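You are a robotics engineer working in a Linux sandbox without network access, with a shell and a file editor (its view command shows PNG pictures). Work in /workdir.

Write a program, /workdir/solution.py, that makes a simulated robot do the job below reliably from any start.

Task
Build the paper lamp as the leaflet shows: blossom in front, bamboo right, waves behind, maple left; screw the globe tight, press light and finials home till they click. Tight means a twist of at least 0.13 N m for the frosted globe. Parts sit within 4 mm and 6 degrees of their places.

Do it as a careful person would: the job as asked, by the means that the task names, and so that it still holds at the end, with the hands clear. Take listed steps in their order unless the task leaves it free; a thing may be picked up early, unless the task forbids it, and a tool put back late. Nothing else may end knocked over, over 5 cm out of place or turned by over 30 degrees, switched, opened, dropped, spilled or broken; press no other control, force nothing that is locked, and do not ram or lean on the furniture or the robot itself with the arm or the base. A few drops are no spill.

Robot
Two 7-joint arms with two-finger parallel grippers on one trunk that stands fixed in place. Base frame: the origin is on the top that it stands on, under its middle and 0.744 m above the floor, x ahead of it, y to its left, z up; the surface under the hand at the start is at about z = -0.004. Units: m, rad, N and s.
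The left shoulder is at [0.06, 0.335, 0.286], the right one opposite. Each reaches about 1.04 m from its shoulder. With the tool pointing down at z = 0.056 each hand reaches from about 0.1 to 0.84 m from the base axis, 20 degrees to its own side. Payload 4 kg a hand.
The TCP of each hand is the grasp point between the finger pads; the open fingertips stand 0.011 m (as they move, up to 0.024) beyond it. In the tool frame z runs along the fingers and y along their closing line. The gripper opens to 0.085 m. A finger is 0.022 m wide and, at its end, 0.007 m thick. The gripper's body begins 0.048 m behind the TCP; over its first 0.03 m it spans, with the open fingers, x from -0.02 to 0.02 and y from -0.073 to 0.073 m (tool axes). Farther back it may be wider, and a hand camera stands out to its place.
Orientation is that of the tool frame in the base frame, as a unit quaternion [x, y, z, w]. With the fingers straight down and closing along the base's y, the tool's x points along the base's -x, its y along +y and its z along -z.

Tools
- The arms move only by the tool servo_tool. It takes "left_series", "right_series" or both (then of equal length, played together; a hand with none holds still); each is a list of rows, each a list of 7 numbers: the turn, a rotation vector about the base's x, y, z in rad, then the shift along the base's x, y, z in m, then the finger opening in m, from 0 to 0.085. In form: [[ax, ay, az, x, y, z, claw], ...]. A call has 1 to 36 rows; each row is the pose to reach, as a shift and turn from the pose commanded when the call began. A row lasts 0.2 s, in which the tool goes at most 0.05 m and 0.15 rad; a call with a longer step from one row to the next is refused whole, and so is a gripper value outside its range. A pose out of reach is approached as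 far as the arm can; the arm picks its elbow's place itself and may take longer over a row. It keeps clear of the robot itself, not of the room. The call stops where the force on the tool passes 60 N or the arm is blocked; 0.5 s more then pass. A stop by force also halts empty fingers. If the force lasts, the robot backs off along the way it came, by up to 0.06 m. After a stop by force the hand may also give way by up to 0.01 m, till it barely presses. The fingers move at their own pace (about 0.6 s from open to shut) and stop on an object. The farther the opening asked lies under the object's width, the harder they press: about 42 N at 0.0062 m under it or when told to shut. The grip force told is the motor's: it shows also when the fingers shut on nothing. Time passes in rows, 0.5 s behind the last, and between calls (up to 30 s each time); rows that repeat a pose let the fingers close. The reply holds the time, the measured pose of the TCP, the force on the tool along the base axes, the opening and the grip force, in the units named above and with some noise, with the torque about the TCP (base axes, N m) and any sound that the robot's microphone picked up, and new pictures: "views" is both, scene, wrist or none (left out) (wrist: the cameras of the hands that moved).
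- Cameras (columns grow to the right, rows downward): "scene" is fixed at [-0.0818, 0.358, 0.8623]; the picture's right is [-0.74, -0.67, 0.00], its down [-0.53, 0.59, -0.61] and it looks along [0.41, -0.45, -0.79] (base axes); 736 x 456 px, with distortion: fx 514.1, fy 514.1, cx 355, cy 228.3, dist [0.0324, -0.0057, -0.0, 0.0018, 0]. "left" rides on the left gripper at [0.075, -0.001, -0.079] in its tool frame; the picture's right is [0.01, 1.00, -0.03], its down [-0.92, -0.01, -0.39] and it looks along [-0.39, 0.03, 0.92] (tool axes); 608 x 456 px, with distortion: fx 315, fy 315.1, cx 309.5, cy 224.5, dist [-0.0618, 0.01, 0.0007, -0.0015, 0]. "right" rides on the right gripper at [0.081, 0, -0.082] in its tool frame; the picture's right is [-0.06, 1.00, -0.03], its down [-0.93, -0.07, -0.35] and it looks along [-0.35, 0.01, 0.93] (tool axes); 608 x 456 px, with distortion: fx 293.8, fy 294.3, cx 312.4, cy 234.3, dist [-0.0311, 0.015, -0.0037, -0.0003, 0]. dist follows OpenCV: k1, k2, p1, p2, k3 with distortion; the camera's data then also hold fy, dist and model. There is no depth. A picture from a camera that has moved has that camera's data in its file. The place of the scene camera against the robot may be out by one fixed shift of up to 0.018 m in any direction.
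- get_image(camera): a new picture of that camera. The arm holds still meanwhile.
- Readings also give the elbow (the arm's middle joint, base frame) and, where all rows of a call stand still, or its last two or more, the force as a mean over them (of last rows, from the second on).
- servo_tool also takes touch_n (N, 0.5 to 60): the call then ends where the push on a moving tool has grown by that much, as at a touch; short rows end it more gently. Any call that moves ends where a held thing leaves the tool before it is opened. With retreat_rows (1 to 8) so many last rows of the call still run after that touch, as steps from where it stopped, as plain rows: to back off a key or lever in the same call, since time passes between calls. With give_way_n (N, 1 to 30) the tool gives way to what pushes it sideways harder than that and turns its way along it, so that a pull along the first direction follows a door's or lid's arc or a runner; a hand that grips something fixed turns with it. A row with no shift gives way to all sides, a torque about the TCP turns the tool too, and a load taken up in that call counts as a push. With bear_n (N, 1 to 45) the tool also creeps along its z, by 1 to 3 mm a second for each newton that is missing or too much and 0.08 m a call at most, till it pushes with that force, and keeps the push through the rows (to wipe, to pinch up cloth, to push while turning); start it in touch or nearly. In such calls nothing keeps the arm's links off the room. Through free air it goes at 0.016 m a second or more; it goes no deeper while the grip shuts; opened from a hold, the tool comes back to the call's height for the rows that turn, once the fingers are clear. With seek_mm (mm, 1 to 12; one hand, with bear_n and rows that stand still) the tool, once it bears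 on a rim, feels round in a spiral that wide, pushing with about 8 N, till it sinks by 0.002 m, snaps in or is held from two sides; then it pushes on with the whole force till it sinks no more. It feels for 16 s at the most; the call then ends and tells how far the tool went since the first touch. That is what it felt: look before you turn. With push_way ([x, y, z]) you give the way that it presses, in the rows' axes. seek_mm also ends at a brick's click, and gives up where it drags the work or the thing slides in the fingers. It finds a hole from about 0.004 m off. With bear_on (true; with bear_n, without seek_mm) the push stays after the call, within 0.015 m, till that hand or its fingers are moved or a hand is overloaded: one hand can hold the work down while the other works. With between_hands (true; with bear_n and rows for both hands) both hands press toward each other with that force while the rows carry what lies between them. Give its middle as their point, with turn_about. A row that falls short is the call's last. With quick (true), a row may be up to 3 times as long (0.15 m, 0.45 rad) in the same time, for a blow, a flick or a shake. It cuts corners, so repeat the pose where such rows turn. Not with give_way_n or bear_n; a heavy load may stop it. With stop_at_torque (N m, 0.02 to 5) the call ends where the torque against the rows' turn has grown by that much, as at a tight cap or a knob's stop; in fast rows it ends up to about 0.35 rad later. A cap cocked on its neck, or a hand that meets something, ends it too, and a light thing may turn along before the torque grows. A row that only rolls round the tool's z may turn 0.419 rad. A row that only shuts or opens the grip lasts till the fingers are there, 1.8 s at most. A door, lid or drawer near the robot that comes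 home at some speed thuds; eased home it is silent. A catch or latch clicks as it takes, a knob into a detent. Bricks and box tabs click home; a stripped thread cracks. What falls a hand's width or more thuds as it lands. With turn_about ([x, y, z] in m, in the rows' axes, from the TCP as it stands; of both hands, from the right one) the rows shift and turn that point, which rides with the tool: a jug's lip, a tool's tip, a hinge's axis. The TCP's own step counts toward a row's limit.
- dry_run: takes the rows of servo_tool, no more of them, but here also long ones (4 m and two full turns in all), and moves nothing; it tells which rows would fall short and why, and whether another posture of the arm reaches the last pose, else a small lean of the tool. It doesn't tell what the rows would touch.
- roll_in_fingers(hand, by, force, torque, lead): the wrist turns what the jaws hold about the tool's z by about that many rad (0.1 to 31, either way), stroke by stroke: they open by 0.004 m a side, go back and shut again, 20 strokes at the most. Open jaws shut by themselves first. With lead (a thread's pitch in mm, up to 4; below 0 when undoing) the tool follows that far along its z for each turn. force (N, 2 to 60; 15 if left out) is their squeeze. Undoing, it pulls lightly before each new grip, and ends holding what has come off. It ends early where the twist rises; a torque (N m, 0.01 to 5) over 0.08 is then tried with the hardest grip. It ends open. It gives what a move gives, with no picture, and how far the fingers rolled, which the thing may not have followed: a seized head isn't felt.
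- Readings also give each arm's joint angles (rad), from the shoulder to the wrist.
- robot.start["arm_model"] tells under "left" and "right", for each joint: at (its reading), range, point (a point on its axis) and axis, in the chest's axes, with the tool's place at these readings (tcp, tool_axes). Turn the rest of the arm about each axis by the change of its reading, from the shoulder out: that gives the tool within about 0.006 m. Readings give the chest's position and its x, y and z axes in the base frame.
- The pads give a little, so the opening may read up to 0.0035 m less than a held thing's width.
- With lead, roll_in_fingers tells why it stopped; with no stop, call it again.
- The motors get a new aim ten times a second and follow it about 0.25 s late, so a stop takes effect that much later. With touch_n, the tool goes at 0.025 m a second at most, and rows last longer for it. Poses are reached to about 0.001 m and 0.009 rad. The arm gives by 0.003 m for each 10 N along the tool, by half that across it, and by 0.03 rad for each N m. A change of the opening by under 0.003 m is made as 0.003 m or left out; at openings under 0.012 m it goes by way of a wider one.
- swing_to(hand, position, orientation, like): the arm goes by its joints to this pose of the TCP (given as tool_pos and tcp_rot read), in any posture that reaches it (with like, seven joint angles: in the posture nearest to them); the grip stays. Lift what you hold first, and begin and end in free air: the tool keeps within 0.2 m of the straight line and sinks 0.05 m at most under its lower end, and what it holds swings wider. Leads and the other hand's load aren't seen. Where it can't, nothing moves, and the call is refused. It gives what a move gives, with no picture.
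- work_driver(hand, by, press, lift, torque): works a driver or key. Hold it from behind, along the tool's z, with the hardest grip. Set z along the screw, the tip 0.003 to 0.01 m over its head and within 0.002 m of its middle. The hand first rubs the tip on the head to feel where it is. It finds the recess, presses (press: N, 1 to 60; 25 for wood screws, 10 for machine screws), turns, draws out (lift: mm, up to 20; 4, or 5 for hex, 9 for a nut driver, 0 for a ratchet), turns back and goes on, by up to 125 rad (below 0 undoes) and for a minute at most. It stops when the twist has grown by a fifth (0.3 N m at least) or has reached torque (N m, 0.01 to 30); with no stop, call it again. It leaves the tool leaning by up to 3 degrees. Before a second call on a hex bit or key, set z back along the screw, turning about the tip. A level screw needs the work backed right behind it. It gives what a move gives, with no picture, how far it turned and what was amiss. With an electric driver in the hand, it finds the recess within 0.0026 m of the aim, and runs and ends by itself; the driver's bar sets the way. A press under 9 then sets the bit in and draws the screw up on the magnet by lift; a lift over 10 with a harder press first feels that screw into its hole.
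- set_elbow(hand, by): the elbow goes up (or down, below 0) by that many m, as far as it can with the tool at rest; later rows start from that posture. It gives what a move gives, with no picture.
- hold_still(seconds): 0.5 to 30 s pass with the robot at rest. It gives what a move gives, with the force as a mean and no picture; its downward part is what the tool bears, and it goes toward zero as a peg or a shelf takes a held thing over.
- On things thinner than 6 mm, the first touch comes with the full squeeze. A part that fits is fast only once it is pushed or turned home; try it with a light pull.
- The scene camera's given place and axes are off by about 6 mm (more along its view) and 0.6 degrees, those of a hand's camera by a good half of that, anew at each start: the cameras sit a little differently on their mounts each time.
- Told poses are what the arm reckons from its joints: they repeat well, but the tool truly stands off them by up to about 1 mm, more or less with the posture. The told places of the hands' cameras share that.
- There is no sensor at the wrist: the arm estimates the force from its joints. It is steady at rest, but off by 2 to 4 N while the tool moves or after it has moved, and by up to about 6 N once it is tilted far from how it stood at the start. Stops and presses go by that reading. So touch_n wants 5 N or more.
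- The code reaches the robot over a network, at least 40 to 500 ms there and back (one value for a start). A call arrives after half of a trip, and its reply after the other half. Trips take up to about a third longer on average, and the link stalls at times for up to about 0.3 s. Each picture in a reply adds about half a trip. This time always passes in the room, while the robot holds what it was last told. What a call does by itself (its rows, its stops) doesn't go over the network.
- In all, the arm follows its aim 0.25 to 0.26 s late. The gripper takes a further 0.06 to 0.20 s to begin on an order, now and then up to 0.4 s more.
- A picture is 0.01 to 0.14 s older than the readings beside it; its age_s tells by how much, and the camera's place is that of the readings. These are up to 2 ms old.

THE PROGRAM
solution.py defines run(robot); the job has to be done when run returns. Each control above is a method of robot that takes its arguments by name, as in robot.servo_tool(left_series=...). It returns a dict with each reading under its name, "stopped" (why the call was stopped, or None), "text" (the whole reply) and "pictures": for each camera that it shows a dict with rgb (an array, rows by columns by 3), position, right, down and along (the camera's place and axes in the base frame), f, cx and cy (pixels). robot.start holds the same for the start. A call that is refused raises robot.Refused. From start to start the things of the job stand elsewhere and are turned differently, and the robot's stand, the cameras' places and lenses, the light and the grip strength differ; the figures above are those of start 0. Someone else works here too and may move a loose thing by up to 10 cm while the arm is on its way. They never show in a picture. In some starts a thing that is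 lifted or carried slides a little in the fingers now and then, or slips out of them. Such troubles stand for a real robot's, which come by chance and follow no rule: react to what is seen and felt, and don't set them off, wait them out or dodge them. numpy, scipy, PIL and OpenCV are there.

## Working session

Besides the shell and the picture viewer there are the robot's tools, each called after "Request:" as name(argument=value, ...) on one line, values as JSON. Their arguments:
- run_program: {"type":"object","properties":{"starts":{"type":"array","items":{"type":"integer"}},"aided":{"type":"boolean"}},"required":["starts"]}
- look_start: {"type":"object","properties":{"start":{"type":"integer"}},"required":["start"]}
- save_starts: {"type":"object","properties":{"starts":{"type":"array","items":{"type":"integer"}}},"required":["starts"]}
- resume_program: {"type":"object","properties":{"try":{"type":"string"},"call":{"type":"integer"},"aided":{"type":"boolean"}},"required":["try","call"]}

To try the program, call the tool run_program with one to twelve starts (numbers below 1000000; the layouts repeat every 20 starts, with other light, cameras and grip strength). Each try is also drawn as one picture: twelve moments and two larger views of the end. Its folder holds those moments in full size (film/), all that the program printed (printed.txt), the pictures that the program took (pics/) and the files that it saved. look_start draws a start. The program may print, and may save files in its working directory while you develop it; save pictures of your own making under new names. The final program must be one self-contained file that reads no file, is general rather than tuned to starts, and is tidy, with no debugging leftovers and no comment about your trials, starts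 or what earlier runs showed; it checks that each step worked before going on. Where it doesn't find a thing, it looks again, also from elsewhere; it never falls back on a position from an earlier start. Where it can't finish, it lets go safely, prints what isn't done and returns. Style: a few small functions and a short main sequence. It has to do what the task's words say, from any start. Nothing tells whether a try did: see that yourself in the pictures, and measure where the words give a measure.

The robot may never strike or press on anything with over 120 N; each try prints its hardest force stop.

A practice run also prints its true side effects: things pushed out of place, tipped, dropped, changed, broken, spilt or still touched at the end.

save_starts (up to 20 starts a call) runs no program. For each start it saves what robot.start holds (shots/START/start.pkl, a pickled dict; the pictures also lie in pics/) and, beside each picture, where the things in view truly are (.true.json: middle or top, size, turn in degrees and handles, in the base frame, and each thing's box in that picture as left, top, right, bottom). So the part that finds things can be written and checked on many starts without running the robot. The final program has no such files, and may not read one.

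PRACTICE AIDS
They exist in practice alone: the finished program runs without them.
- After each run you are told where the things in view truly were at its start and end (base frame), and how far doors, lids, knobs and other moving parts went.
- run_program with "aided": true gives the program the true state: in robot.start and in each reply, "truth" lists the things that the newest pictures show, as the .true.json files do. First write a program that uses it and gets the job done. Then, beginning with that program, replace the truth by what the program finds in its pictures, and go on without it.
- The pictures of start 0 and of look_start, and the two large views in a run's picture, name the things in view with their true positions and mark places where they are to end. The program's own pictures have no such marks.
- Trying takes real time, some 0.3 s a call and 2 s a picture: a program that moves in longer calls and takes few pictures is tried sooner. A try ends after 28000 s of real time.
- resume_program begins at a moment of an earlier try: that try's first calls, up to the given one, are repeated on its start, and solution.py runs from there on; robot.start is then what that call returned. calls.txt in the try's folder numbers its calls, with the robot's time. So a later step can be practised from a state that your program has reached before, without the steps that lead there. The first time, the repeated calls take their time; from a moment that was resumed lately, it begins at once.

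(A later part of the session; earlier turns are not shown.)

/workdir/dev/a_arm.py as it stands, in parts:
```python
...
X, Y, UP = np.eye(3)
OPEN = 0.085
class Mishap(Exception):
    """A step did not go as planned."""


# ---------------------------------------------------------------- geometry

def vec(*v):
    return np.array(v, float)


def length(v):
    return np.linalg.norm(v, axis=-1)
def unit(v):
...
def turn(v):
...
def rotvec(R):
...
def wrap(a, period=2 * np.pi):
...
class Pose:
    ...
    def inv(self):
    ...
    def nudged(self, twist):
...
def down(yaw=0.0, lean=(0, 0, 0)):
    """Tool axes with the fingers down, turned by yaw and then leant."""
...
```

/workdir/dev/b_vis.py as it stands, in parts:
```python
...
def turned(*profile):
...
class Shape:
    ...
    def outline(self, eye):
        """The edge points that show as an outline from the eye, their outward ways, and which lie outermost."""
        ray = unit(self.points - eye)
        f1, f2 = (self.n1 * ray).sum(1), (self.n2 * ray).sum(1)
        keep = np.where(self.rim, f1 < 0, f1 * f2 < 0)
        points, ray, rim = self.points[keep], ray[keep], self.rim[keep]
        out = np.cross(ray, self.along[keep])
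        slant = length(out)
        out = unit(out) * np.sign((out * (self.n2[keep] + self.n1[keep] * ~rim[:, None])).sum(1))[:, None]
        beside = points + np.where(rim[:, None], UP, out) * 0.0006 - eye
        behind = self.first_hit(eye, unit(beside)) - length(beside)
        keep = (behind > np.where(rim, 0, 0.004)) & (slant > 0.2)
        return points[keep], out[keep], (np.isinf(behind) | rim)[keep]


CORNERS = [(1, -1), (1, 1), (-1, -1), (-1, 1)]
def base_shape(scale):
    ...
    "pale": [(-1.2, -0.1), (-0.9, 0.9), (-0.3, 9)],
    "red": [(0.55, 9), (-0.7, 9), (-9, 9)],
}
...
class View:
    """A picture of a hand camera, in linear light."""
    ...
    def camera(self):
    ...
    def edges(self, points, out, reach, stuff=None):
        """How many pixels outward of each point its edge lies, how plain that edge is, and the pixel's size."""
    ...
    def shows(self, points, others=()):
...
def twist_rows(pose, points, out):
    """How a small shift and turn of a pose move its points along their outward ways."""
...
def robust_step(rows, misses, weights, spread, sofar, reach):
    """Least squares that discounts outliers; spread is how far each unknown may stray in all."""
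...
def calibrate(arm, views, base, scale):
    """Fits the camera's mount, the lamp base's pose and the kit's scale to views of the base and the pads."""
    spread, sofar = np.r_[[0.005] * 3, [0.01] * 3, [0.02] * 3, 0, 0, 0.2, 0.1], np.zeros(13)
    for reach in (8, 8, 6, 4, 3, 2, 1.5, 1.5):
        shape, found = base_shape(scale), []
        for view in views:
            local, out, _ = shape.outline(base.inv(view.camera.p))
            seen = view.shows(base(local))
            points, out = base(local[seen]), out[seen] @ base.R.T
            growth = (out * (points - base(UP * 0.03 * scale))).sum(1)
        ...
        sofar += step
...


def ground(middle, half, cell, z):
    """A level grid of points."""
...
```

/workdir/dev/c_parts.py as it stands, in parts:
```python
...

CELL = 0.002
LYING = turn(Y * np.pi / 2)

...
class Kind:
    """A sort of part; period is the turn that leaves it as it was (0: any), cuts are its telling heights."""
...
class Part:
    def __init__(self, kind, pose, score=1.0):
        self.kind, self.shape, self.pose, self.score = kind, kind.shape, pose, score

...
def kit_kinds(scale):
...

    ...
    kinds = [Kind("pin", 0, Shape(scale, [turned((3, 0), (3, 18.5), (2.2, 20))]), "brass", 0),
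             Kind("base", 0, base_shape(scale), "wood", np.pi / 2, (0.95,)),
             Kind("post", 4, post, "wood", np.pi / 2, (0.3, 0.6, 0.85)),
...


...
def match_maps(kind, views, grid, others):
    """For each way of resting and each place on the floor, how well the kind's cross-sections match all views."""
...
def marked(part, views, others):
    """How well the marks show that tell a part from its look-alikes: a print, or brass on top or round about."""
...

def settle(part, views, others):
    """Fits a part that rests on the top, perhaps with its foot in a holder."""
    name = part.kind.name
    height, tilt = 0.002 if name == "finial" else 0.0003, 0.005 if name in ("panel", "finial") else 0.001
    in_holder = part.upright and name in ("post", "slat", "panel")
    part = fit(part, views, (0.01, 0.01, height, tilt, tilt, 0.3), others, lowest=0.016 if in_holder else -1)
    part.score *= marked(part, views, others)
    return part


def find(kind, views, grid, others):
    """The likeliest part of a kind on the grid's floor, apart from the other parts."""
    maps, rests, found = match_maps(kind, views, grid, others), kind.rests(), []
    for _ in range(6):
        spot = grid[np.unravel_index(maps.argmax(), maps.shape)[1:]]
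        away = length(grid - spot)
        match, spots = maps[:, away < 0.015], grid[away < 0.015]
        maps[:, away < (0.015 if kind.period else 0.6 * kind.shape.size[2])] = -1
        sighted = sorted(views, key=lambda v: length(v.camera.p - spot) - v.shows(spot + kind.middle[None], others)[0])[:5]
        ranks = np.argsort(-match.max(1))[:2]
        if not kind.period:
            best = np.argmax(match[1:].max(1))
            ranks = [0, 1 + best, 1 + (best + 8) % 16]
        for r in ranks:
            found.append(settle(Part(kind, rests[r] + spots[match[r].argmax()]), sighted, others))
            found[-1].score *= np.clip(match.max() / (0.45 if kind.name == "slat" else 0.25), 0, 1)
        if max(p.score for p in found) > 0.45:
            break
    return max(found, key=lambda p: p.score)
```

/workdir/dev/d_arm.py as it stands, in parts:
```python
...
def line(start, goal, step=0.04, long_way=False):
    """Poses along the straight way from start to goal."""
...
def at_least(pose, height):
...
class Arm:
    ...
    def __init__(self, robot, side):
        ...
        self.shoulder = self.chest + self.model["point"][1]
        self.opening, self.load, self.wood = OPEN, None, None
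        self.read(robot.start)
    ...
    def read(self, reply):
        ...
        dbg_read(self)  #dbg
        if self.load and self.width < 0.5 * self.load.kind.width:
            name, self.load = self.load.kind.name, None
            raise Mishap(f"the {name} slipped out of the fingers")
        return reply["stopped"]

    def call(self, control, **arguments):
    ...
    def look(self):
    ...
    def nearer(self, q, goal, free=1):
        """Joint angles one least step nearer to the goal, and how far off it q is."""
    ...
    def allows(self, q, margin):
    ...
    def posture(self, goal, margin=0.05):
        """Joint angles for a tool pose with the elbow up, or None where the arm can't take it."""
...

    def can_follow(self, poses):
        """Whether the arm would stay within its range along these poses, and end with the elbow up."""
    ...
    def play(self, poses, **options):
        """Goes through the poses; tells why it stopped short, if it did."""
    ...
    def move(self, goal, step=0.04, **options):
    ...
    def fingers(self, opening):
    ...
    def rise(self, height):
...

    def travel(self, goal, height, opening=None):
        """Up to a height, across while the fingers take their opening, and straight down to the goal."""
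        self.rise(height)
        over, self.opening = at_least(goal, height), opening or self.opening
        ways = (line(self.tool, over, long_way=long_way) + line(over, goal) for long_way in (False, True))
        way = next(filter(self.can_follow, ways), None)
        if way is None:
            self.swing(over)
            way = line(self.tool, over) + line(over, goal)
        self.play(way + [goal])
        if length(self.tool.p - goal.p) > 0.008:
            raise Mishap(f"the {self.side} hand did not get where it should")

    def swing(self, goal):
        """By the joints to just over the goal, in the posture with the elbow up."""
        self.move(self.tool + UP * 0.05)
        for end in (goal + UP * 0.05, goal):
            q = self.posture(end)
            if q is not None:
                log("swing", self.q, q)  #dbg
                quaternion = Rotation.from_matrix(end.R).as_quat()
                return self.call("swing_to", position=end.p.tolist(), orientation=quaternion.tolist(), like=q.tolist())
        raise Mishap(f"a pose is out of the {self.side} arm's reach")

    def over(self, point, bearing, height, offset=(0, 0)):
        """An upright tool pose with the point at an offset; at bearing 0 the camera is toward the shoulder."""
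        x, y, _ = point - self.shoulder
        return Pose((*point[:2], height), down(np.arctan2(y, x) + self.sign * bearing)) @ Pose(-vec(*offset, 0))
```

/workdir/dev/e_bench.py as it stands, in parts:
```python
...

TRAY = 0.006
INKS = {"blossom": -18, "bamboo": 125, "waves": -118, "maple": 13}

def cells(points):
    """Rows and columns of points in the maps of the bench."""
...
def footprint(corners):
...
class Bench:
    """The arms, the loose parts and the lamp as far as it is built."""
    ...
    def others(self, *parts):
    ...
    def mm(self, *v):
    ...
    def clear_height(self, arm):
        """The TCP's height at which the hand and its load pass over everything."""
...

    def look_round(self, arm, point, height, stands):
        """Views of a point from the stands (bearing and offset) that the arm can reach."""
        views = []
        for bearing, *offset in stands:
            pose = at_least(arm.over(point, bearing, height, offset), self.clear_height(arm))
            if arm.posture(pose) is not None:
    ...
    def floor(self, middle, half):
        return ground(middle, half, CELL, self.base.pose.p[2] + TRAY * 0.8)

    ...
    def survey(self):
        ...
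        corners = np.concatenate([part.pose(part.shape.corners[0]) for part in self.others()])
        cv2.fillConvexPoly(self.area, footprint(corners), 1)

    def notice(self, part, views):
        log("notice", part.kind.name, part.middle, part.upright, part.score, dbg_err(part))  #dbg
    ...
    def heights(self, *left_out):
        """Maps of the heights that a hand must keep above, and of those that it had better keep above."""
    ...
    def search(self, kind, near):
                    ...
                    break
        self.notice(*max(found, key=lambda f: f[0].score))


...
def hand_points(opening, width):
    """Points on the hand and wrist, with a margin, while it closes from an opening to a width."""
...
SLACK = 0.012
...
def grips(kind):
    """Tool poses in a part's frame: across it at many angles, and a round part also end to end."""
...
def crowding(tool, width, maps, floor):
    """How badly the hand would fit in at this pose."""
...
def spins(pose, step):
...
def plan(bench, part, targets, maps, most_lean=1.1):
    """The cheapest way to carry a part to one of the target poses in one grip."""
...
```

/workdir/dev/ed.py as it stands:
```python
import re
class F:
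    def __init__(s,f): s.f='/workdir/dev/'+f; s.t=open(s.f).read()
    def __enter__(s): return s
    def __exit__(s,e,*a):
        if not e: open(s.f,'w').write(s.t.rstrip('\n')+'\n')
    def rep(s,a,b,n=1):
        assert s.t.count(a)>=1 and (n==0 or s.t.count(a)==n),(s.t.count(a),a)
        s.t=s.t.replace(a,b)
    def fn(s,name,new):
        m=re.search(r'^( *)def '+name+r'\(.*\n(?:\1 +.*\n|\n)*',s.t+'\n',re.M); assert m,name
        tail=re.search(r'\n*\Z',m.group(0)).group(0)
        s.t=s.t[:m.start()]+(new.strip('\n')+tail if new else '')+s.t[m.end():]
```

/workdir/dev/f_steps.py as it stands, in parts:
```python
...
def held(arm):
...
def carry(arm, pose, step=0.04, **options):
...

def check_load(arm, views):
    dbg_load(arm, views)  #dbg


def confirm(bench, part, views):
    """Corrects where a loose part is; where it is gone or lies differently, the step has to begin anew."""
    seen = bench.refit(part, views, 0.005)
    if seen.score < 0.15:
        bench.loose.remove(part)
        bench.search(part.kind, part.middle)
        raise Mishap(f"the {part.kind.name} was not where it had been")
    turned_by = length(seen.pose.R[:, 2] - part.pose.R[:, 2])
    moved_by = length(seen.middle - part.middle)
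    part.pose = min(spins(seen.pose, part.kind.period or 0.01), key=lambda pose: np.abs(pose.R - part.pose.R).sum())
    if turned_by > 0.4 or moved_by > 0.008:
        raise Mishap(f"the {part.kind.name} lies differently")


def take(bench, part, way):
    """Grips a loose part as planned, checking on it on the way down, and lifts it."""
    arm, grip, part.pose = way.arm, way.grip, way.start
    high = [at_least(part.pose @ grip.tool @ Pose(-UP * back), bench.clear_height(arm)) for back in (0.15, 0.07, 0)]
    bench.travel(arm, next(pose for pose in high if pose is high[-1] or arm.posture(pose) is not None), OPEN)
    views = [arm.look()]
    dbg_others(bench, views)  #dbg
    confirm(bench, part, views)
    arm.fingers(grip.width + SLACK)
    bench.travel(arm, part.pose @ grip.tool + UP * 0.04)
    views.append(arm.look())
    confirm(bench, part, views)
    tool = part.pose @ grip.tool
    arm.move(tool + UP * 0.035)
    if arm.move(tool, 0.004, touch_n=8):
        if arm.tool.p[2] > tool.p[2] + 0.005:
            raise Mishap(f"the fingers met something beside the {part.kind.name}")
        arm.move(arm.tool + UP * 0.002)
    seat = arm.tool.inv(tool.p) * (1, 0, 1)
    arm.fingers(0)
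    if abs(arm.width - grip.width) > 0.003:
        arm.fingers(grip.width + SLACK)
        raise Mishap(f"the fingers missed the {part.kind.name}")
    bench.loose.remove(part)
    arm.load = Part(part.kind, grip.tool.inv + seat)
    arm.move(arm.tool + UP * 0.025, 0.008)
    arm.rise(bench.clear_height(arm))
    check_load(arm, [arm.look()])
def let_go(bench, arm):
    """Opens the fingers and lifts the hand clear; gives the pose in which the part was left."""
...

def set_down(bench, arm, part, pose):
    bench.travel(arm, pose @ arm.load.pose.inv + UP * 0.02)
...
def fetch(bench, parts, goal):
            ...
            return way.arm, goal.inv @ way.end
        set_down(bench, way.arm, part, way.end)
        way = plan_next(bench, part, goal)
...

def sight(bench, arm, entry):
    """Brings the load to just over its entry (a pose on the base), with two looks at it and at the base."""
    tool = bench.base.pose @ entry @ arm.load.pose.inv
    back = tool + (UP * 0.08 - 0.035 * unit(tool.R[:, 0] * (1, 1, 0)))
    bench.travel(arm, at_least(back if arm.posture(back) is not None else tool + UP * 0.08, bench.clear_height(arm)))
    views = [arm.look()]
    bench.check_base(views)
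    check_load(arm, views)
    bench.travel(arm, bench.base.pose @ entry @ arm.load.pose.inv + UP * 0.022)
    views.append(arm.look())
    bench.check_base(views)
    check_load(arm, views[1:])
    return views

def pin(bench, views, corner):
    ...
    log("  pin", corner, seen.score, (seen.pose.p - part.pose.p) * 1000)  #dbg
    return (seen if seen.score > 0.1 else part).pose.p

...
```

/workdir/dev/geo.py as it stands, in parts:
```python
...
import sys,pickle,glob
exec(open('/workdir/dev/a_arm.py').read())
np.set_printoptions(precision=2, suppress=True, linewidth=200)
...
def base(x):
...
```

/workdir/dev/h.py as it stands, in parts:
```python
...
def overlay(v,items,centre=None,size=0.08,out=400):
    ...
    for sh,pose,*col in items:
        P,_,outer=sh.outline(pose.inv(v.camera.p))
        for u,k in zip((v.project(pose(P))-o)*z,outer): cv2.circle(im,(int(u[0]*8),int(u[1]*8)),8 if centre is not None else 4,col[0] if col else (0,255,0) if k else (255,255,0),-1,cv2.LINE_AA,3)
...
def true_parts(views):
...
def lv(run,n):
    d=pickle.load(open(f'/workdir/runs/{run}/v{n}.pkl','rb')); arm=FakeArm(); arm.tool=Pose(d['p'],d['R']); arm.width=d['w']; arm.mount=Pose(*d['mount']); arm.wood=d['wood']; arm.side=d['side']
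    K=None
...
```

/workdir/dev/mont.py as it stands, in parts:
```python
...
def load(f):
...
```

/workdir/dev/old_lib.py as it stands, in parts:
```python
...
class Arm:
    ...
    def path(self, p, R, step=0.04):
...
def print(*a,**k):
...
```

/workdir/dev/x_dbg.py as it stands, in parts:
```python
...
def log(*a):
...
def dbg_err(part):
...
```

View /workdir/v/m.jpg

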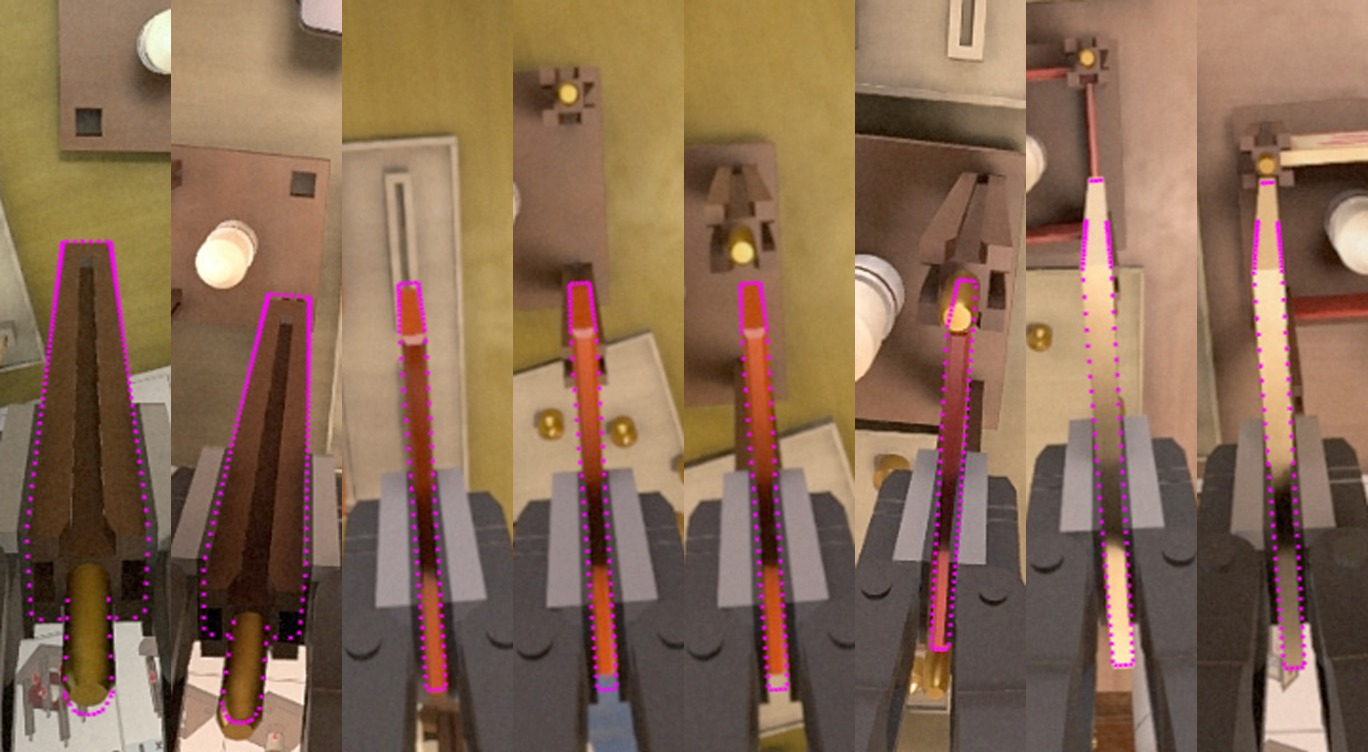

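```bash
cd /workdir/dev && python3 - <<'E'
from ed import F
with F('c_parts.py') as f:
    f.fn('fit','''
def fit(part, views, spread, others=(), reaches=(6, 4, 2, 1.5), lowest=-1, riders=()):
    """The part moved to where its outline, and those of its riders, lie on edges; spread limits each shift and turn."""
    pivot, sofar = Pose(part.middle), np.zeros(7)
    for reach in reaches:
        shift, found, count = pivot @ Pose(-part.middle), [], 5
        for view, piece in itertools.product(views, (part, *riders)):
            pose = shift @ piece.pose
            points, out = piece.shape.outline(pose.inv(view.camera.p))
            points, out = pose(points[points[:, 2] > lowest]), out[points[:, 2] > lowest] @ pose.R.T
            if not len(points):
                continue
            seen = view.shows(points, [other for other in others if other is not piece])
            count += 0.7 * seen.sum() + 0.3 * view.shows(points).sum()
            if seen.any():
                miss, plain, pixel = view.edges(points[seen], out[seen], reach, piece.kind.stuff)
                found.append((twist_rows(pivot, points[seen], out[seen]) / pixel[:, None], miss - sofar[6], plain))
        if not found:
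            return Part(part.kind, part.pose, 0)
        rows, miss, plain = map(np.concatenate, zip(*found))
        rows = np.c_[rows, np.ones(len(rows))]
        step = robust_step(rows, miss, plain, np.r_[spread, 0.1], sofar, reach)
        pivot, sofar = pivot.nudged(step), sofar + step
    return Part(part.kind, pivot @ Pose(-part.middle) @ part.pose, np.sum(plain / (1 + (miss - rows @ step)**4)) / count)


def slide(load, views):
    """How far a load has slid along the pads, by the edges that such a slide moves."""
    way = unit(-views[0].tool.R[2] * (1, 0, 1))
    steps = ground((0, 0.006), (0.004, 0.008), 0.0005, 0).reshape(-1, 3)[:, :2]
    shifts, score = steps @ [np.cross(Y, way), way], 0
    for view in map(View.from_tool, views):
        points, out = load.shape.outline(load.pose.inv(view.camera.p))
        points, out = load.pose(points), out @ load.pose.R.T
        telling = np.flatnonzero((np.abs(out[:, 1]) < 0.7) & view.shows(points))
        for i in telling[::1 + len(telling) // 40]:
            miss, plain, _ = view.edges(points[i] + shifts, out[i], 1.5)
            score = score + plain / (1 + miss**2)
    return shifts[np.argmax(score / (1 + length(steps / (0.006, 0.025))**2))]
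''')
    f.rep('Kind("base", 0, base_shape(scale), "wood", np.pi / 2, (0.95,))','Kind("base", 0, base_shape(scale), None, np.pi / 2)')
with F('b_vis.py') as f:
    f.rep('from the eye, their outward ways, and which lie outermost."""','from the eye, and their outward ways."""')
    f.rep('return points[keep], out[keep], (np.isinf(behind) | rim)[keep]','return points[keep], out[keep]')
    f.rep('local, out, _ = shape','local, out = shape')
with F('h.py') as f:
    f.rep("P,_,outer=sh.outline(pose.inv(v.camera.p))","P,_=sh.outline(pose.inv(v.camera.p)); outer=np.ones(len(P),bool)\n        if len(P) and hasattr(v,'parts') and not col: P=P[v.shows(pose(P),[q for q in v.parts if q.pose is not pose])]")
E
cat > t_slide.py <<'E'
from h import *
def terr(v,part):
    T=[t for t in v.truth if part.kind.name in t['name']]
    if not T: return None
    e=min((part.middle-t['centre'] for t in T),key=length); return e if length(e)<0.03 else None
for run in sys.argv[1:]:
    run=run.replace('/','_start'); prev=None
    for n in range(1,400):
        f=f'/workdir/runs/{run}/v{n}.pkl'
        if not os.path.exists(f): break
        if not pickle.load(open(f,'rb'))['load']: prev=None; continue
        v=lv(run,n)
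        if prev:
            e=terr(v,v.load[0]); e=-e@v.tool.R*1000 if e is not None else np.zeros(3); s=slide(v.arm.load,[v,prev])*1000
            print(run[9:],n,v.arm.load.kind.name,'true %.1f %.1f est %.1f %.1f'%(e[0],e[2],s[0],s[2]))
        prev=v
E
export OPENBLAS_NUM_THREADS=1; (python3 t_slide.py 017/{0,1,3,5} > /tmp/s1 & python3 t_slide.py 017/{6,7,10,104} > /tmp/s2; wait); cat /tmp/s1 /tmp/s2 | awk '{n[$3]++; a[$3]+=$5*$5; b[$3]+=($8-$5)^2; m[$3]+=$8-$5; mz[$3]+=$9-$6} END{for(k in n)print k,n[k],"rms x before",sqrt(a[k]/n[k]),"after",sqrt(b[k]/n[k]),"bias",m[k]/n[k],mz[k]/n[k]}'; cat /tmp/s1 /tmp/s2 | awk '{if(($8-$5)^2>2.6||($9-$6)^2>6||$6>2.5)print}'
```

```text
light 24 rms x before 0.540833 after 0.775672 bias -0.633333 0.491667
finial 3 rms x before 0 after 0.408248 bias -0.333333 0.166667
slat 30 rms x before 0.819146 after 0.671813 bias -0.466667 0.636667
panel 12 rms x before 1.35585 after 0.983616 bias -0.441667 0.15
frame 2 rms x before 0.538516 after 0.538516 bias 0.2 0.7
globe 23 rms x before 1.43239 after 1.29548 bias 0.382609 -0.869565
post 34 rms x before 0.864326 after 0.680614 bias -0.367647 -0.135294
0 21 light true 0.6 -1.4 est -1.1 0.9
0 56 slat true -1.0 3.1 est -0.0 -1.0
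0 57 slat true -0.9 3.2 est -1.5 4.5
0 58 slat true -1.1 3.2 est -1.0 4.5
1 33 globe true -1.2 5.6 est -0.5 3.0
1 37 globe true -3.3 4.6 est 1.2 1.0
1 41 globe true -1.6 3.2 est -0.5 2.0
1 42 globe true -1.1 3.5 est -0.5 2.5
1 43 globe true -0.9 3.0 est -0.5 2.5
3 34 globe true 1.8 -1.7 est 0.2 1.1
6 45 globe true 2.7 5.2 est 3.6 4.3
6 49 globe true -2.1 9.5 est -0.5 6.5
6 50 globe true -2.0 10.0 est -0.5 6.5
6 51 globe true -1.9 9.8 est -2.2 9.5
10 94 panel true 1.3 -0.8 est -1.5 0.5
```

```bash
cd /workdir
cd dev && python3 - <<'E'
from ed import F
with F('d_arm.py') as f:
    f.rep('self.opening, self.load, self.wood = OPEN, None, None','self.opening, self.load, self.wood, self.clicked = OPEN, None, None, False')
    f.rep('''        if self.load and self.width < 0.5 * self.load.kind.width:
            name, self.load = self.load.kind.name, None
            raise Mishap(f"the {name} slipped out of the fingers")
''','''        self.clicked |= "snap" in reply["text"] or "click" in reply["text"]
        if self.load and (self.width < 0.5 * self.load.kind.width or "left the tool" in reply["text"]):
            kind, point, self.load = self.load.kind, self.tool(self.load.middle), None
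            raise Lost(f"the {kind.name} slipped out of the fingers", kind, point)
''')
    f.fn('can_follow','''
    def strain(self, q, poses):
        """How far the elbow would hang aside after these poses; endless where the arm would leave its range."""
        for pose in poses:
            q, miss = self.nearer(self.nearer(q, pose)[0], pose)
            if miss > 0.03 or not self.allows(q, 0.03):
                return np.inf
        return abs(q[2] * np.sin(q[1]))
''')
    f.fn('travel','''
    def travel(self, goal, height, opening=None):
        """Up to a height, across while the fingers take their opening, and straight down to the goal."""
        self.rise(height)
        over, self.opening = at_least(goal, height), opening or self.opening
        ways = (line(self.tool, over, long_way=long_way) + line(over, goal) for long_way in (False, True))
        way = next((way for way in ways if self.strain(self.q, way) < 0.25), None)
        if way is None:
            self.move(self.tool + UP * 0.05)
            if not (self.swing(over + UP * 0.05) or self.swing(over)):
                self.detour(over)
            way = line(self.tool, over) + line(over, goal)
        self.play(way + [goal])
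        if length(self.tool.p - goal.p) > 0.008 or length(rotvec(self.tool.R.T @ goal.R)) > 0.05:
            raise Mishap(f"the {self.side} hand did not get where it should")
''')
    f.fn('swing','''
    def swing(self, goal):
        """Tries to go to the goal by the joints, ending with the elbow up."""
        q, quaternion = self.posture(goal), Rotation.from_matrix(goal.R).as_quat()
        if q is None:
            return False
        try:
            log("swing", self.q, q)  #dbg
            self.call("swing_to", position=goal.p.tolist(), orientation=quaternion.tolist(), like=q.tolist())
        except self.robot.Refused:
            log("REFUSED")  #dbg
            return False
        return True

    def detour(self, goal):
        """Goes to a roomy place and there takes a posture from which the straight way leads to the goal."""
        hubs = [Pose(self.shoulder + (0.33, -0.18 * self.sign, 0.15), down(yaw)) for yaw in np.arange(0, 6.28, 0.4)]
        hubs = [hub for hub in hubs if self.posture(hub) is not None]

        def effort(q, poses):
            return min(self.strain(q, poses), 9) + 0.02 * len(poses)

        self.move(min(hubs, key=lambda hub: effort(self.q, line(self.tool, hub))))
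        self.swing(min(hubs, key=lambda hub: effort(self.posture(hub), line(hub, goal))))
''')
with F('a_arm.py') as f:
    f.rep('''    """A step did not go as planned."""
''','''    """A step did not go as planned."""


class Lost(Mishap):
    """A part of some kind has to be looked for near a point."""

    def __init__(self, text, kind, point):
        super().__init__(text)
        self.kind, self.point = kind, point
''')
E
cat > t_conf.py <<'E'
# survey views of a run -> find errors
from h import *
for run in sys.argv[1:]:
    run=run.replace('/','_start'); V=[lv(run,n) for n in range(1,17)]
    for side,names in (('right',("panel","slat")),('left',("post","frame","globe","light","finial"))):
        vs=[v for v in V if v.arm.side==side]
        for v in vs: v.arm=vs[-1].arm
        K=vs[-1].K; base=vs[-1].parts[0]; T=true_parts(vs); others=[base]; t0=time.time(); out=''
        grid=ground(base.pose.p+(0.04,0.23*(1 if side=='left' else -1),0),(0.28,0.27),CELL,base.pose.p[2]+TRAY*.8)
        for name in names:
            for _ in range(K[name].count):
                p=find(K[name],vs,grid,others); others.append(p); c=[t for t in T if t[0]==name]; out+=f' {name[:2]}{p.score*100:.0f}'
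                if c and name!='finial':
                    t=min(c,key=lambda t:length(p.middle-t[2]['centre'])); e=length(p.middle-t[2]['centre'])*1000
                    a=wrap(np.degrees(np.arctan2(p.pose.R[1,0],p.pose.R[0,0]))-t[2]['yaw'],90) if K[name].period else 0
                    if e>1.8 or abs(a)>3: out+=f'(!{e:.1f},{a:.0f})'
        print(run,out,'%.0fs'%(time.time()-t0))
E
export OPENBLAS_NUM_THREADS=1; (python3 t_conf.py 017/{0,1,3,5} > /tmp/s1 & python3 t_conf.py 017/{6,7,10,104} > /tmp/s2; wait); cat /tmp/s1 /tmp/s2
```

```text
017_start0  pa53 pa65 pa56 pa64 sl62 sl58 sl58 sl61 3s
017_start0  po52 po47 po42 po41 fr39 gl39 li43 fi50 fi53 fi57 fi59 6s
017_start1  pa58 pa60 pa70 pa73 sl64 sl63 sl63 sl60 3s
017_start1  po58 po53 po44 po39 fr44 gl60 li54 fi54 fi51 fi56 fi40 6s
017_start3  pa49 pa49 pa59 pa64 sl55 sl57 sl32 sl25(!1.4,-3) 4s
017_start3  po54 po47 po50 po50 fr51 gl67 li45 fi55 fi60 fi58 fi52 4s
017_start5  pa55 pa54 pa44 pa42 sl56 sl48 sl32 sl20 4s
017_start5  po47 po42 po36 po35 fr40 gl53 li41 fi46 fi51 fi57 fi45 6s
017_start6  pa56 pa51 pa66 pa68 sl71 sl67 sl60 sl44 4s
017_start6  po48 po44 po42 po38 fr44 gl62 li31 fi55 fi50 fi50 fi26 6s
017_start7  pa50 pa50 pa67 pa74 sl69 sl65 sl62 sl51 3s
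017_start7  po41 po35 po35(!0.6,-21) po32 fr35 gl60 li44 fi51 fi47 fi45 fi43 7s
017_start10  pa59 pa52 pa51 pa63 sl60(!2.5,-0) sl58(!2.4,0) sl63(!2.8,-0) sl54(!2.4,-0) 2s
017_start10  po50 po56 po49 po46 fr42 gl59(!2.3,0) li28(!2.1,0) fi52 fi53 fi56 fi53 6s
017_start104  pa49 pa59 pa61 pa44 sl72(!2.3,-1) sl65(!2.3,0) sl58(!1.9,0) sl54 4s
017_start104  po58(!2.0,-2) po51 po54 po52 fr47 gl67 li51 fi54 fi53 fi54 fi56 5s
```

```bash
cd /workdir/dev && python3 - <<'E'
from ed import F
with F('c_parts.py') as f:
    f.fn('settle','''
def settle(part, views, others):
    """Fits a part that rests on the top, perhaps with its foot in a holder."""
    name = part.kind.name
    height, tilt = 0.002 if name == "finial" else 0.0004, 0.005 if name in ("panel", "finial") else 0.001
    in_holder = part.upright and name in ("post", "slat", "panel")
    part = fit(part, views, (0.01, 0.01, height, tilt, tilt, 0.3), others, lowest=0.016 if in_holder else -1)
    part.score *= marked(part, views, others)
    return part


def best_of(parts):
    return max(parts, key=lambda part: part.score)


def polish(part, views, others):
    """Tries a part on the tray and off it, and a post also turned."""
    eye = np.mean([view.camera.p for view in views], 0) - part.middle
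    poses = [part.pose + eye * step / eye[2] for step in (-TRAY, TRAY)]
    if part.kind.name == "post" and part.upright:
        poses += [part.pose @ Pose(R=turn(UP * yaw)) for yaw in (0.4, 0.8, 1.2)]
    rival = best_of(settle(Part(part.kind, pose), views, others) for pose in poses)
    return rival if rival.score > 1.05 * part.score else part
''')
    f.fn('find','''
def find(kind, views, grid, others):
    """The likeliest part of a kind on the grid's floor, apart from the other parts."""
    def nearest_views(point):
        return sorted(views, key=lambda view: length(view.camera.p - point) - view.shows(point[None], others)[0])[:5]

    maps, rests, found = match_maps(kind, views, grid, others), kind.rests(), []
    for _ in range(6):
        spot = grid[np.unravel_index(maps.argmax(), maps.shape)[1:]]
        away = length(grid - spot)
        match, spots = maps[:, away < 0.015], grid[away < 0.015]
        maps[:, away < (0.015 if kind.period else 0.6 * kind.shape.size[2])] = -1
        ranks = np.argsort(-match.max(1))[:2]
        if not kind.period:
            best = np.argmax(match[1:].max(1))
            ranks = [0, 1 + best, 1 + (best + 8) % 16]
        for r in ranks:
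            found.append(settle(Part(kind, rests[r] + spots[match[r].argmax()]), nearest_views(spot + kind.middle), others))
            found[-1].weight = np.clip(match.max() / (0.45 if kind.name == "slat" else 0.25), 0, 1)
            found[-1].score *= found[-1].weight
        if best_of(found).score > 0.45:
            break
    best = best_of(found)
    part = polish(settle(best, nearest_views(best.middle), others), nearest_views(best.middle), others)
    return Part(kind, part.pose, part.score * best.weight)
''')
    f.rep('CELL = 0.002\n','CELL, TRAY = 0.002, 0.006\n')
with F('e_bench.py') as f:
    f.rep('TRAY = 0.006\n',''); f.rep('TRAY * 0.8','TRAY')
with F('b_vis.py') as f:
    f.rep('"red": [(0.55, 9)','"red": [(0.35, 9)')
with F('t_conf.py') as f: f.rep('TRAY*.8','TRAY')
E
export OPENBLAS_NUM_THREADS=1; (python3 t_conf.py 017/{0,1,3,5} > /tmp/s1 & python3 t_conf.py 017/{6,7,10,104} > /tmp/s2; wait); cat /tmp/s1 /tmp/s2; cat t_find.py
```

```text
017_start0  pa54 pa56 pa65 pa65 sl62(!5.8,-0) sl63 sl60 sl63 4s
017_start0  po56 po49 po44 po42 fr40 gl41 li44 fi51 fi53 fi58 fi57 7s
017_start1  pa59 pa59 pa71(!2.1,-0) pa73 sl65 sl63 sl66 sl61 4s
017_start1  po59 po54 po45 po40 fr44 gl61 li56 fi54 fi52 fi57 fi40 8s
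017_start3  pa49 pa49 pa60 pa65 sl62 sl66(!6.3,0) sl52(!6.5,-0) sl56(!6.3,-0) 5s
017_start3  po55 po49 po52 po51 fr51(!2.0,-0) gl69 li46 fi56 fi59 fi57 fi51 6s
017_start5  pa56 pa55 pa45 pa42 sl65(!5.9,0) sl63(!5.8,0) sl62(!5.7,0) sl56(!5.4,0) 5s
017_start5  po49 po43 po36 po37 fr40 gl54 li42 fi45 fi50 fi56 fi45 8s
017_start6  pa58 pa53 pa69 pa69 sl72 sl71 sl68 sl65(!6.1,-0) 4s
017_start6  po46 po50 po41 po39 fr45 gl64 li31 fi53 fi50 fi50 fi27 7s
017_start7  pa50 pa50 pa67 pa74 sl71 sl64 sl64 sl58 4s
017_start7  po44(!2.0,-0) po37 po39 po32 fr34(!1.9,-0) gl60 li41 fi50 fi46 fi44 fi45 8s
017_start10  pa61 pa55 pa53 pa65 sl60 sl65(!2.1,-0) sl58 sl55(!1.8,-0) 3s
017_start10  po57 po59 po52 po49 fr43 gl61 li30 fi52 fi52 fi54 fi53 7s
017_start104  pa52(!2.4,0) pa49(!2.5,0) pa62(!2.2,0) pa58 sl74(!2.4,-0) sl71(!6.0,0) sl66(!6.4,1) sl67(!5.3,0) 4s
017_start104  po69 po59 po55 po56 fr47 gl69 li52 fi54 fi53 fi55 fi57 6s
exec(open('/workdir/dev/h.py').read())
cv2.setNumThreads(1)
for d in SETS[int(sys.argv[1])::int(sys.argv[2])]:
  line=d[-3:]; t0=time.time()
  for side in 'lr':
    arm,b,s,V=all_views(d,side); K=kit_kinds(s); TP=true_parts(V.values())
    vs=[v for n,v in V.items() if n[:3] in('ove','cal','tra')]; set_wood(arm,vs,b,s)
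    others=[Part(K['base'],b)]; grid=ground(b.p[:2]+[0.04,0.23*(1 if side=='l' else -1)],(0.28,0.27),0.002,b.p[2]+0.006)
    for n,k in K.items():
        if n in('base','pin') or (side=='r')!=(n in('panel','slat')): continue
        for i in range(k.count): others.append(find(k,vs,grid,others))
        F=others[-k.count:]; x=find(k,vs,grid,others)
        T=[t for _,_,t in TP if n in t['name']]
        err=[min(length(p.middle-t['centre']) for p in F)*1000 for t in T]
        line+=f" {n[:3]} {min(p.score for p in F):.2f}{'L'*sum(not p.upright for p in F)}/{x.score:.2f} e{max(err,default=0):.1f}"
        if 0:
            for t in sorted(T,key=lambda t:t['name']):
                p=min(F,key=lambda p:length(p.middle-t['centre'])); i=ink(p,vs,[o for o in others if o is not p]); line+=f" {t['name'][:2]}{np.degrees(np.arctan2(i[1],i[0])):.0f}:{length(i):.2f}"
    pickle.dump([(p.kind.name,p.pose.p,p.pose.R) for p in others],open(f'{d}/{side}_found.cache','wb'))
  print(line.replace('0.','.'),f'{time.time()-t0:.0f}s',flush=True)
```

```bash
cd /workdir/dev
python3 - <<'E'
from ed import F
with F('c_parts.py') as f:
    f.rep("return rival if rival.score > 1.05 * part.score else part","return rival if rival.score > (1.6 if part.kind.name == \"slat\" else 1.07) * part.score else part")
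E
cat > /tmp/t.py <<'E'
import sys; sys.path.insert(0,'/workdir/dev')
from h import *
exec(open('/workdir/dev/t_plan.py').read().split('for d in')[0].split('\n',1)[1])
class Rb: start=pickle.load(open('/workdir/shots/0/start.pkl','rb'))
B=Bench(Rb); v=lv('017_start10',128); B.base=v.parts[0]; B.scale=v.d['scale']; B.kinds=v.K
B.built={i:p for i,p in enumerate(v.parts[1:1+v.nbuilt])}; B.loose=v.parts[1+v.nbuilt:]; B.area[:]=1
for part in B.loose:
  maps=B.heights(part)
  for a,b in CORNERS[1:]:
    goal=B.base.pose@Pose(B.mm(50*a,50*b,170))+UP*.004
    w=plan(B,part,spins(goal,0),maps,0.3)
    print(part.middle,a,b,w.cost,w.arm.side,w.grip.cost,crowding(w.start@w.grip.tool,w.grip.width,maps,0),crowding(w.end@w.grip.tool,w.grip.width,maps,0))
E
python3 /tmp/t.py; python3 sv.py 2 456 017/10:123! :129!
```

```text
Traceback (most recent call last):
  File "/tmp/t.py", line 5, in <module>
    B=Bench(Rb); v=lv('017_start10',128); B.base=v.parts[0]; B.scale=v.d['scale']; B.kinds=v.K
  File "/workdir/dev/e_bench.py", line 22, in __init__
    self.arms = [Arm(robot, "left"), Arm(robot, "right")]
                 ~~~^^^^^^^^^^^^^^^
  File "/workdir/dev/d_arm.py", line 28, in __init__
    self.read(robot.start)
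    ~~~~~~~~~^^^^^^^^^^^^^
  File "/workdir/dev/d_arm.py", line 37, in read
    dbg_read(self)  #dbg
    ^^^^^^^^
NameError: name 'dbg_read' is not defined
```

```bash
cd /workdir/dev && cat >> h.py <<'E'
def dbg_read(a): pass
def log(*a): pass
class Rb: start=pickle.load(open('/workdir/shots/0/start.pkl','rb'))
def bench_at(run,n):
    B=Bench(Rb); v=lv(run,n); B.base=v.parts[0]; B.scale=v.d['scale']; B.kinds=v.K
    B.built={(p.kind.name,i):p for i,p in enumerate(v.parts[1:1+v.nbuilt])}; B.loose=v.parts[1+v.nbuilt:]; B.area[:]=1
    f=f'/workdir/runs/{run}/maps.npz'
    if os.path.exists(f): m=np.load(f); B.grain=m['grain'].astype(np.float32); B.area=m['area']
    return B,v
E
sed -i '/^exec(open/d' /tmp/t.py; python3 /tmp/t.py
```

```text
Traceback (most recent call last):
  File "/tmp/t.py", line 11, in <module>
    print(part.middle,a,b,w.cost,w.arm.side,w.grip.cost,crowding(w.start@w.grip.tool,w.grip.width,maps,0),crowding(w.end@w.grip.tool,w.grip.width,maps,0))
                                 ^^^^^^^^^^
AttributeError: 'NoneType' object has no attribute 'side'
```

```bash
cd /workdir/dev && cat > /tmp/t.py <<'E'
import sys; sys.path.insert(0,'/workdir/dev')
from h import *
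B,v=bench_at('017_start10',128); part=B.loose[0]; maps=B.heights(part)
g=[g for g in grips(part.kind) if g.tool.R[2,2]<-.999][0]
for a,b in CORNERS[1:]:
    goal=B.base.pose@Pose(B.mm(50*a,50*b,170))+UP*.004
    print(a,b,[round(crowding(p@g.tool,g.width,maps,0)) for p in spins(goal,0)])
    P=(goal@g.tool)(hand_points(g.width+SLACK,g.width)); h=P[:,2]<maps[0][cells(P)]; print((P[h]-goal.p)[::5]*1000)
print([(p.kind.name,B.base.pose.inv(p.pose.p)*1000) for p in list(B.built.values())[-2:]])
E
python3 /tmp/t.py
```

```text
1 1 [0, 0, 0, 0, 0, 0, 0, 0, 0, 0, 0, 0, 0, 0, 0, 0, 0, 0, 0, 0, 0, 0, 0, 0]
[]
-1 -1 [0, 0, 0, 0, 0, 0, 0, 0, 0, 0, 0, 0, 0, 0, 0, 0, 0, 0, 0, 0, 0, 0, 0, 0]
[]
-1 1 [0, 0, 0, 0, 0, 0, 0, 0, 0, 0, 0, 0, 0, 0, 0, 0, 0, 0, 0, 0, 0, 0, 0, 0]
[]
[('frame', array([  0.  ,   0.  , 125.28])), ('finial', array([ 158.93, -104.83,  131.47]))]
```

```bash
cd /workdir/dev
python3 - <<'E'
from ed import F
with F('e_bench.py') as f:
    f.fn('refit','''
    def refit(self, part, views):
        """The part where the views show it: as before, or else close by."""
        others = self.others(part)
        same = polish(settle(part, views, others), views, others)
        near = find(part.kind, views, self.floor(part.middle, [0.005 + part.shape.size[0]] * 2), others)
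        log("refit", part.kind.name, same.score, (same.middle - part.middle) * 1000, near.score, (near.middle - part.middle) * 1000, near.upright, dbg_err(same))  #dbg
        return near if near.score > 1.15 * same.score else same
''')
    f.fn('check_base','''
    def check_lamp(self, views):
        """Corrects where the base is, with all that is built on it."""
        riders = [part for part in self.built.values() if part.kind.name == "frame"]
        seen = fit(self.base, views, (0.002, 0.002, 0.0001, 0, 0, 0.03), self.others(), riders=riders)
        log("  base", seen.score, (seen.pose.p - self.base.pose.p) * 1000, dbg_err(seen))  #dbg
        if seen.score > 0.25:
            for part in self.built.values():
                part.pose = seen.pose @ self.base.pose.inv @ part.pose
            self.base.pose = seen.pose

    def look_from(self, arm, poses, opening=None):
        """Views from those of the poses that the arm can take high enough up."""
        views = []
        for pose in (at_least(pose, self.clear_height(arm)) for pose in poses):
            if arm.posture(pose) is not None:
                self.travel(arm, pose, opening)
                views.append(arm.look())
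        return views
''')
    f.fn('look_round','''
    def look_round(self, arm, point, height, stands):
        """Views of a point from stands, each a bearing and an offset."""
        return self.look_from(arm, [arm.over(point, bearing, height, offset) for bearing, *offset in stands], OPEN)
''')
    f.rep('''        cv2.fillConvexPoly(self.area, footprint(corners), 1)
''','''        cv2.fillConvexPoly(self.area, footprint(corners), 1)
        np.savez_compressed("maps.npz", grain=self.grain.astype(np.float16), area=self.area)  #dbg
''')
    f.rep('''        self.notice(*max(found, key=lambda f: f[0].score))
''','''        part, views = max(found, key=lambda f: f[0].score)
        part.just_seen = True
        self.notice(part, views)
''')
with F('c_parts.py') as f:
    f.rep("self.kind, self.shape, self.pose, self.score = kind, kind.shape, pose, score","self.kind, self.shape, self.pose, self.score, self.just_seen = kind, kind.shape, pose, score, False")
with F('f_steps.py') as f:
    f.fn('check_load','''
def check_load(arm, views):
    shift = slide(arm.load, views)
    log("  load", arm.load.kind.name, shift * 1000, dbg_err(Part(arm.load.kind, held(arm))))  #dbg
    if length(shift) > 0.0018:
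        arm.load.pose += shift
''')
    f.fn('confirm','''
def confirm(bench, part, views):
    """Corrects where a loose part is; where it is gone or lies differently, the step has to begin anew."""
    seen = bench.refit(part, views)
    if seen.score < 0.2:
        if part.just_seen:
            return
        bench.loose.remove(part)
        raise Lost(f"the {part.kind.name} was not where it had been", part.kind, part.middle)
    turned_by = length(seen.pose.R[:, 2] - part.pose.R[:, 2])
    moved_by = length((seen.middle - part.middle)[:2])
    part.pose = min(spins(seen.pose, part.kind.period or 0.01), key=lambda pose: np.abs(pose.R - part.pose.R).sum())
    if turned_by > 0.4 or moved_by > 0.008:
        raise Mishap(f"the {part.kind.name} lies differently")
''')
    f.fn('take','''
def take(bench, part, way):
    """Grips a loose part as planned, checking on it on the way down, and lifts it."""
    arm, grip, part.pose = way.arm, way.grip, way.start
    stands = [part.pose @ grip.tool @ Pose((0, side, -0.12)) for side in (-0.05, 0.05)]
    views = bench.look_from(arm, sorted(stands, key=lambda stand: length(stand.p - arm.tool.p)), OPEN)
    if len(views) < 2:
        views += bench.look_from(arm, [part.pose @ grip.tool], OPEN)
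    confirm(bench, part, views)
    bench.travel(arm, part.pose @ grip.tool + UP * 0.04, grip.width + SLACK)
    confirm(bench, part, views + [arm.look()])
    tool = part.pose @ grip.tool
    arm.move(tool + UP * 0.035)
    bench.loose.remove(part)
    if arm.move(tool, 0.004, touch_n=8):
        if arm.tool.p[2] > tool.p[2] + 0.005:
            raise Lost(f"the fingers met something beside the {part.kind.name}", part.kind, part.middle)
        arm.move(arm.tool + UP * 0.002)
    seat = arm.tool.inv(tool.p) * (1, 0, 1)
    arm.fingers(0)
    if abs(arm.width - grip.width) > 0.003:
        arm.fingers(grip.width + SLACK)
        raise Lost(f"the fingers missed the {part.kind.name}", part.kind, part.middle)
    arm.load, arm.source = Part(part.kind, grip.tool.inv + seat), part
    arm.move(arm.tool + UP * 0.025, 0.008)
    arm.rise(bench.clear_height(arm))
''')
    f.fn('set_down','''
def set_down(bench, arm, pose):
    bench.travel(arm, pose @ arm.load.pose.inv + UP * 0.025)
    check_load(arm, [arm.look()])
    carry(arm, pose + UP * -0.015, 0.002, touch_n=6)
    arm.source.pose, arm.source.just_seen = let_go(bench, arm), False
    bench.loose.append(arm.source)
''')
    f.rep("set_down(bench, way.arm, part, way.end)","set_down(bench, way.arm, way.end)")
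    f.fn('sight','''
def sight(bench, arm, entry):
    """Brings the load to just over its entry (a pose on the base), with two looks at it and at the lamp."""
    tool = bench.base.pose @ entry @ arm.load.pose.inv + UP * 0.08
    views = bench.look_from(arm, [tool + -0.035 * unit(tool.R[:, 0] * (1, 1, 0))]) or bench.look_from(arm, [tool])
    bench.check_lamp(views)
    bench.travel(arm, bench.base.pose @ entry @ arm.load.pose.inv + UP * 0.022)
    views.append(arm.look())
    bench.check_lamp(views)
    check_load(arm, views)
    arm.clicked = False
    return views
''')
    f.rep("return (seen if seen.score > 0.1 else part).pose.p","return (seen if seen.score > 0.2 else part).pose.p")
E
python3 -c "import h"
```

```text
(no output)
```

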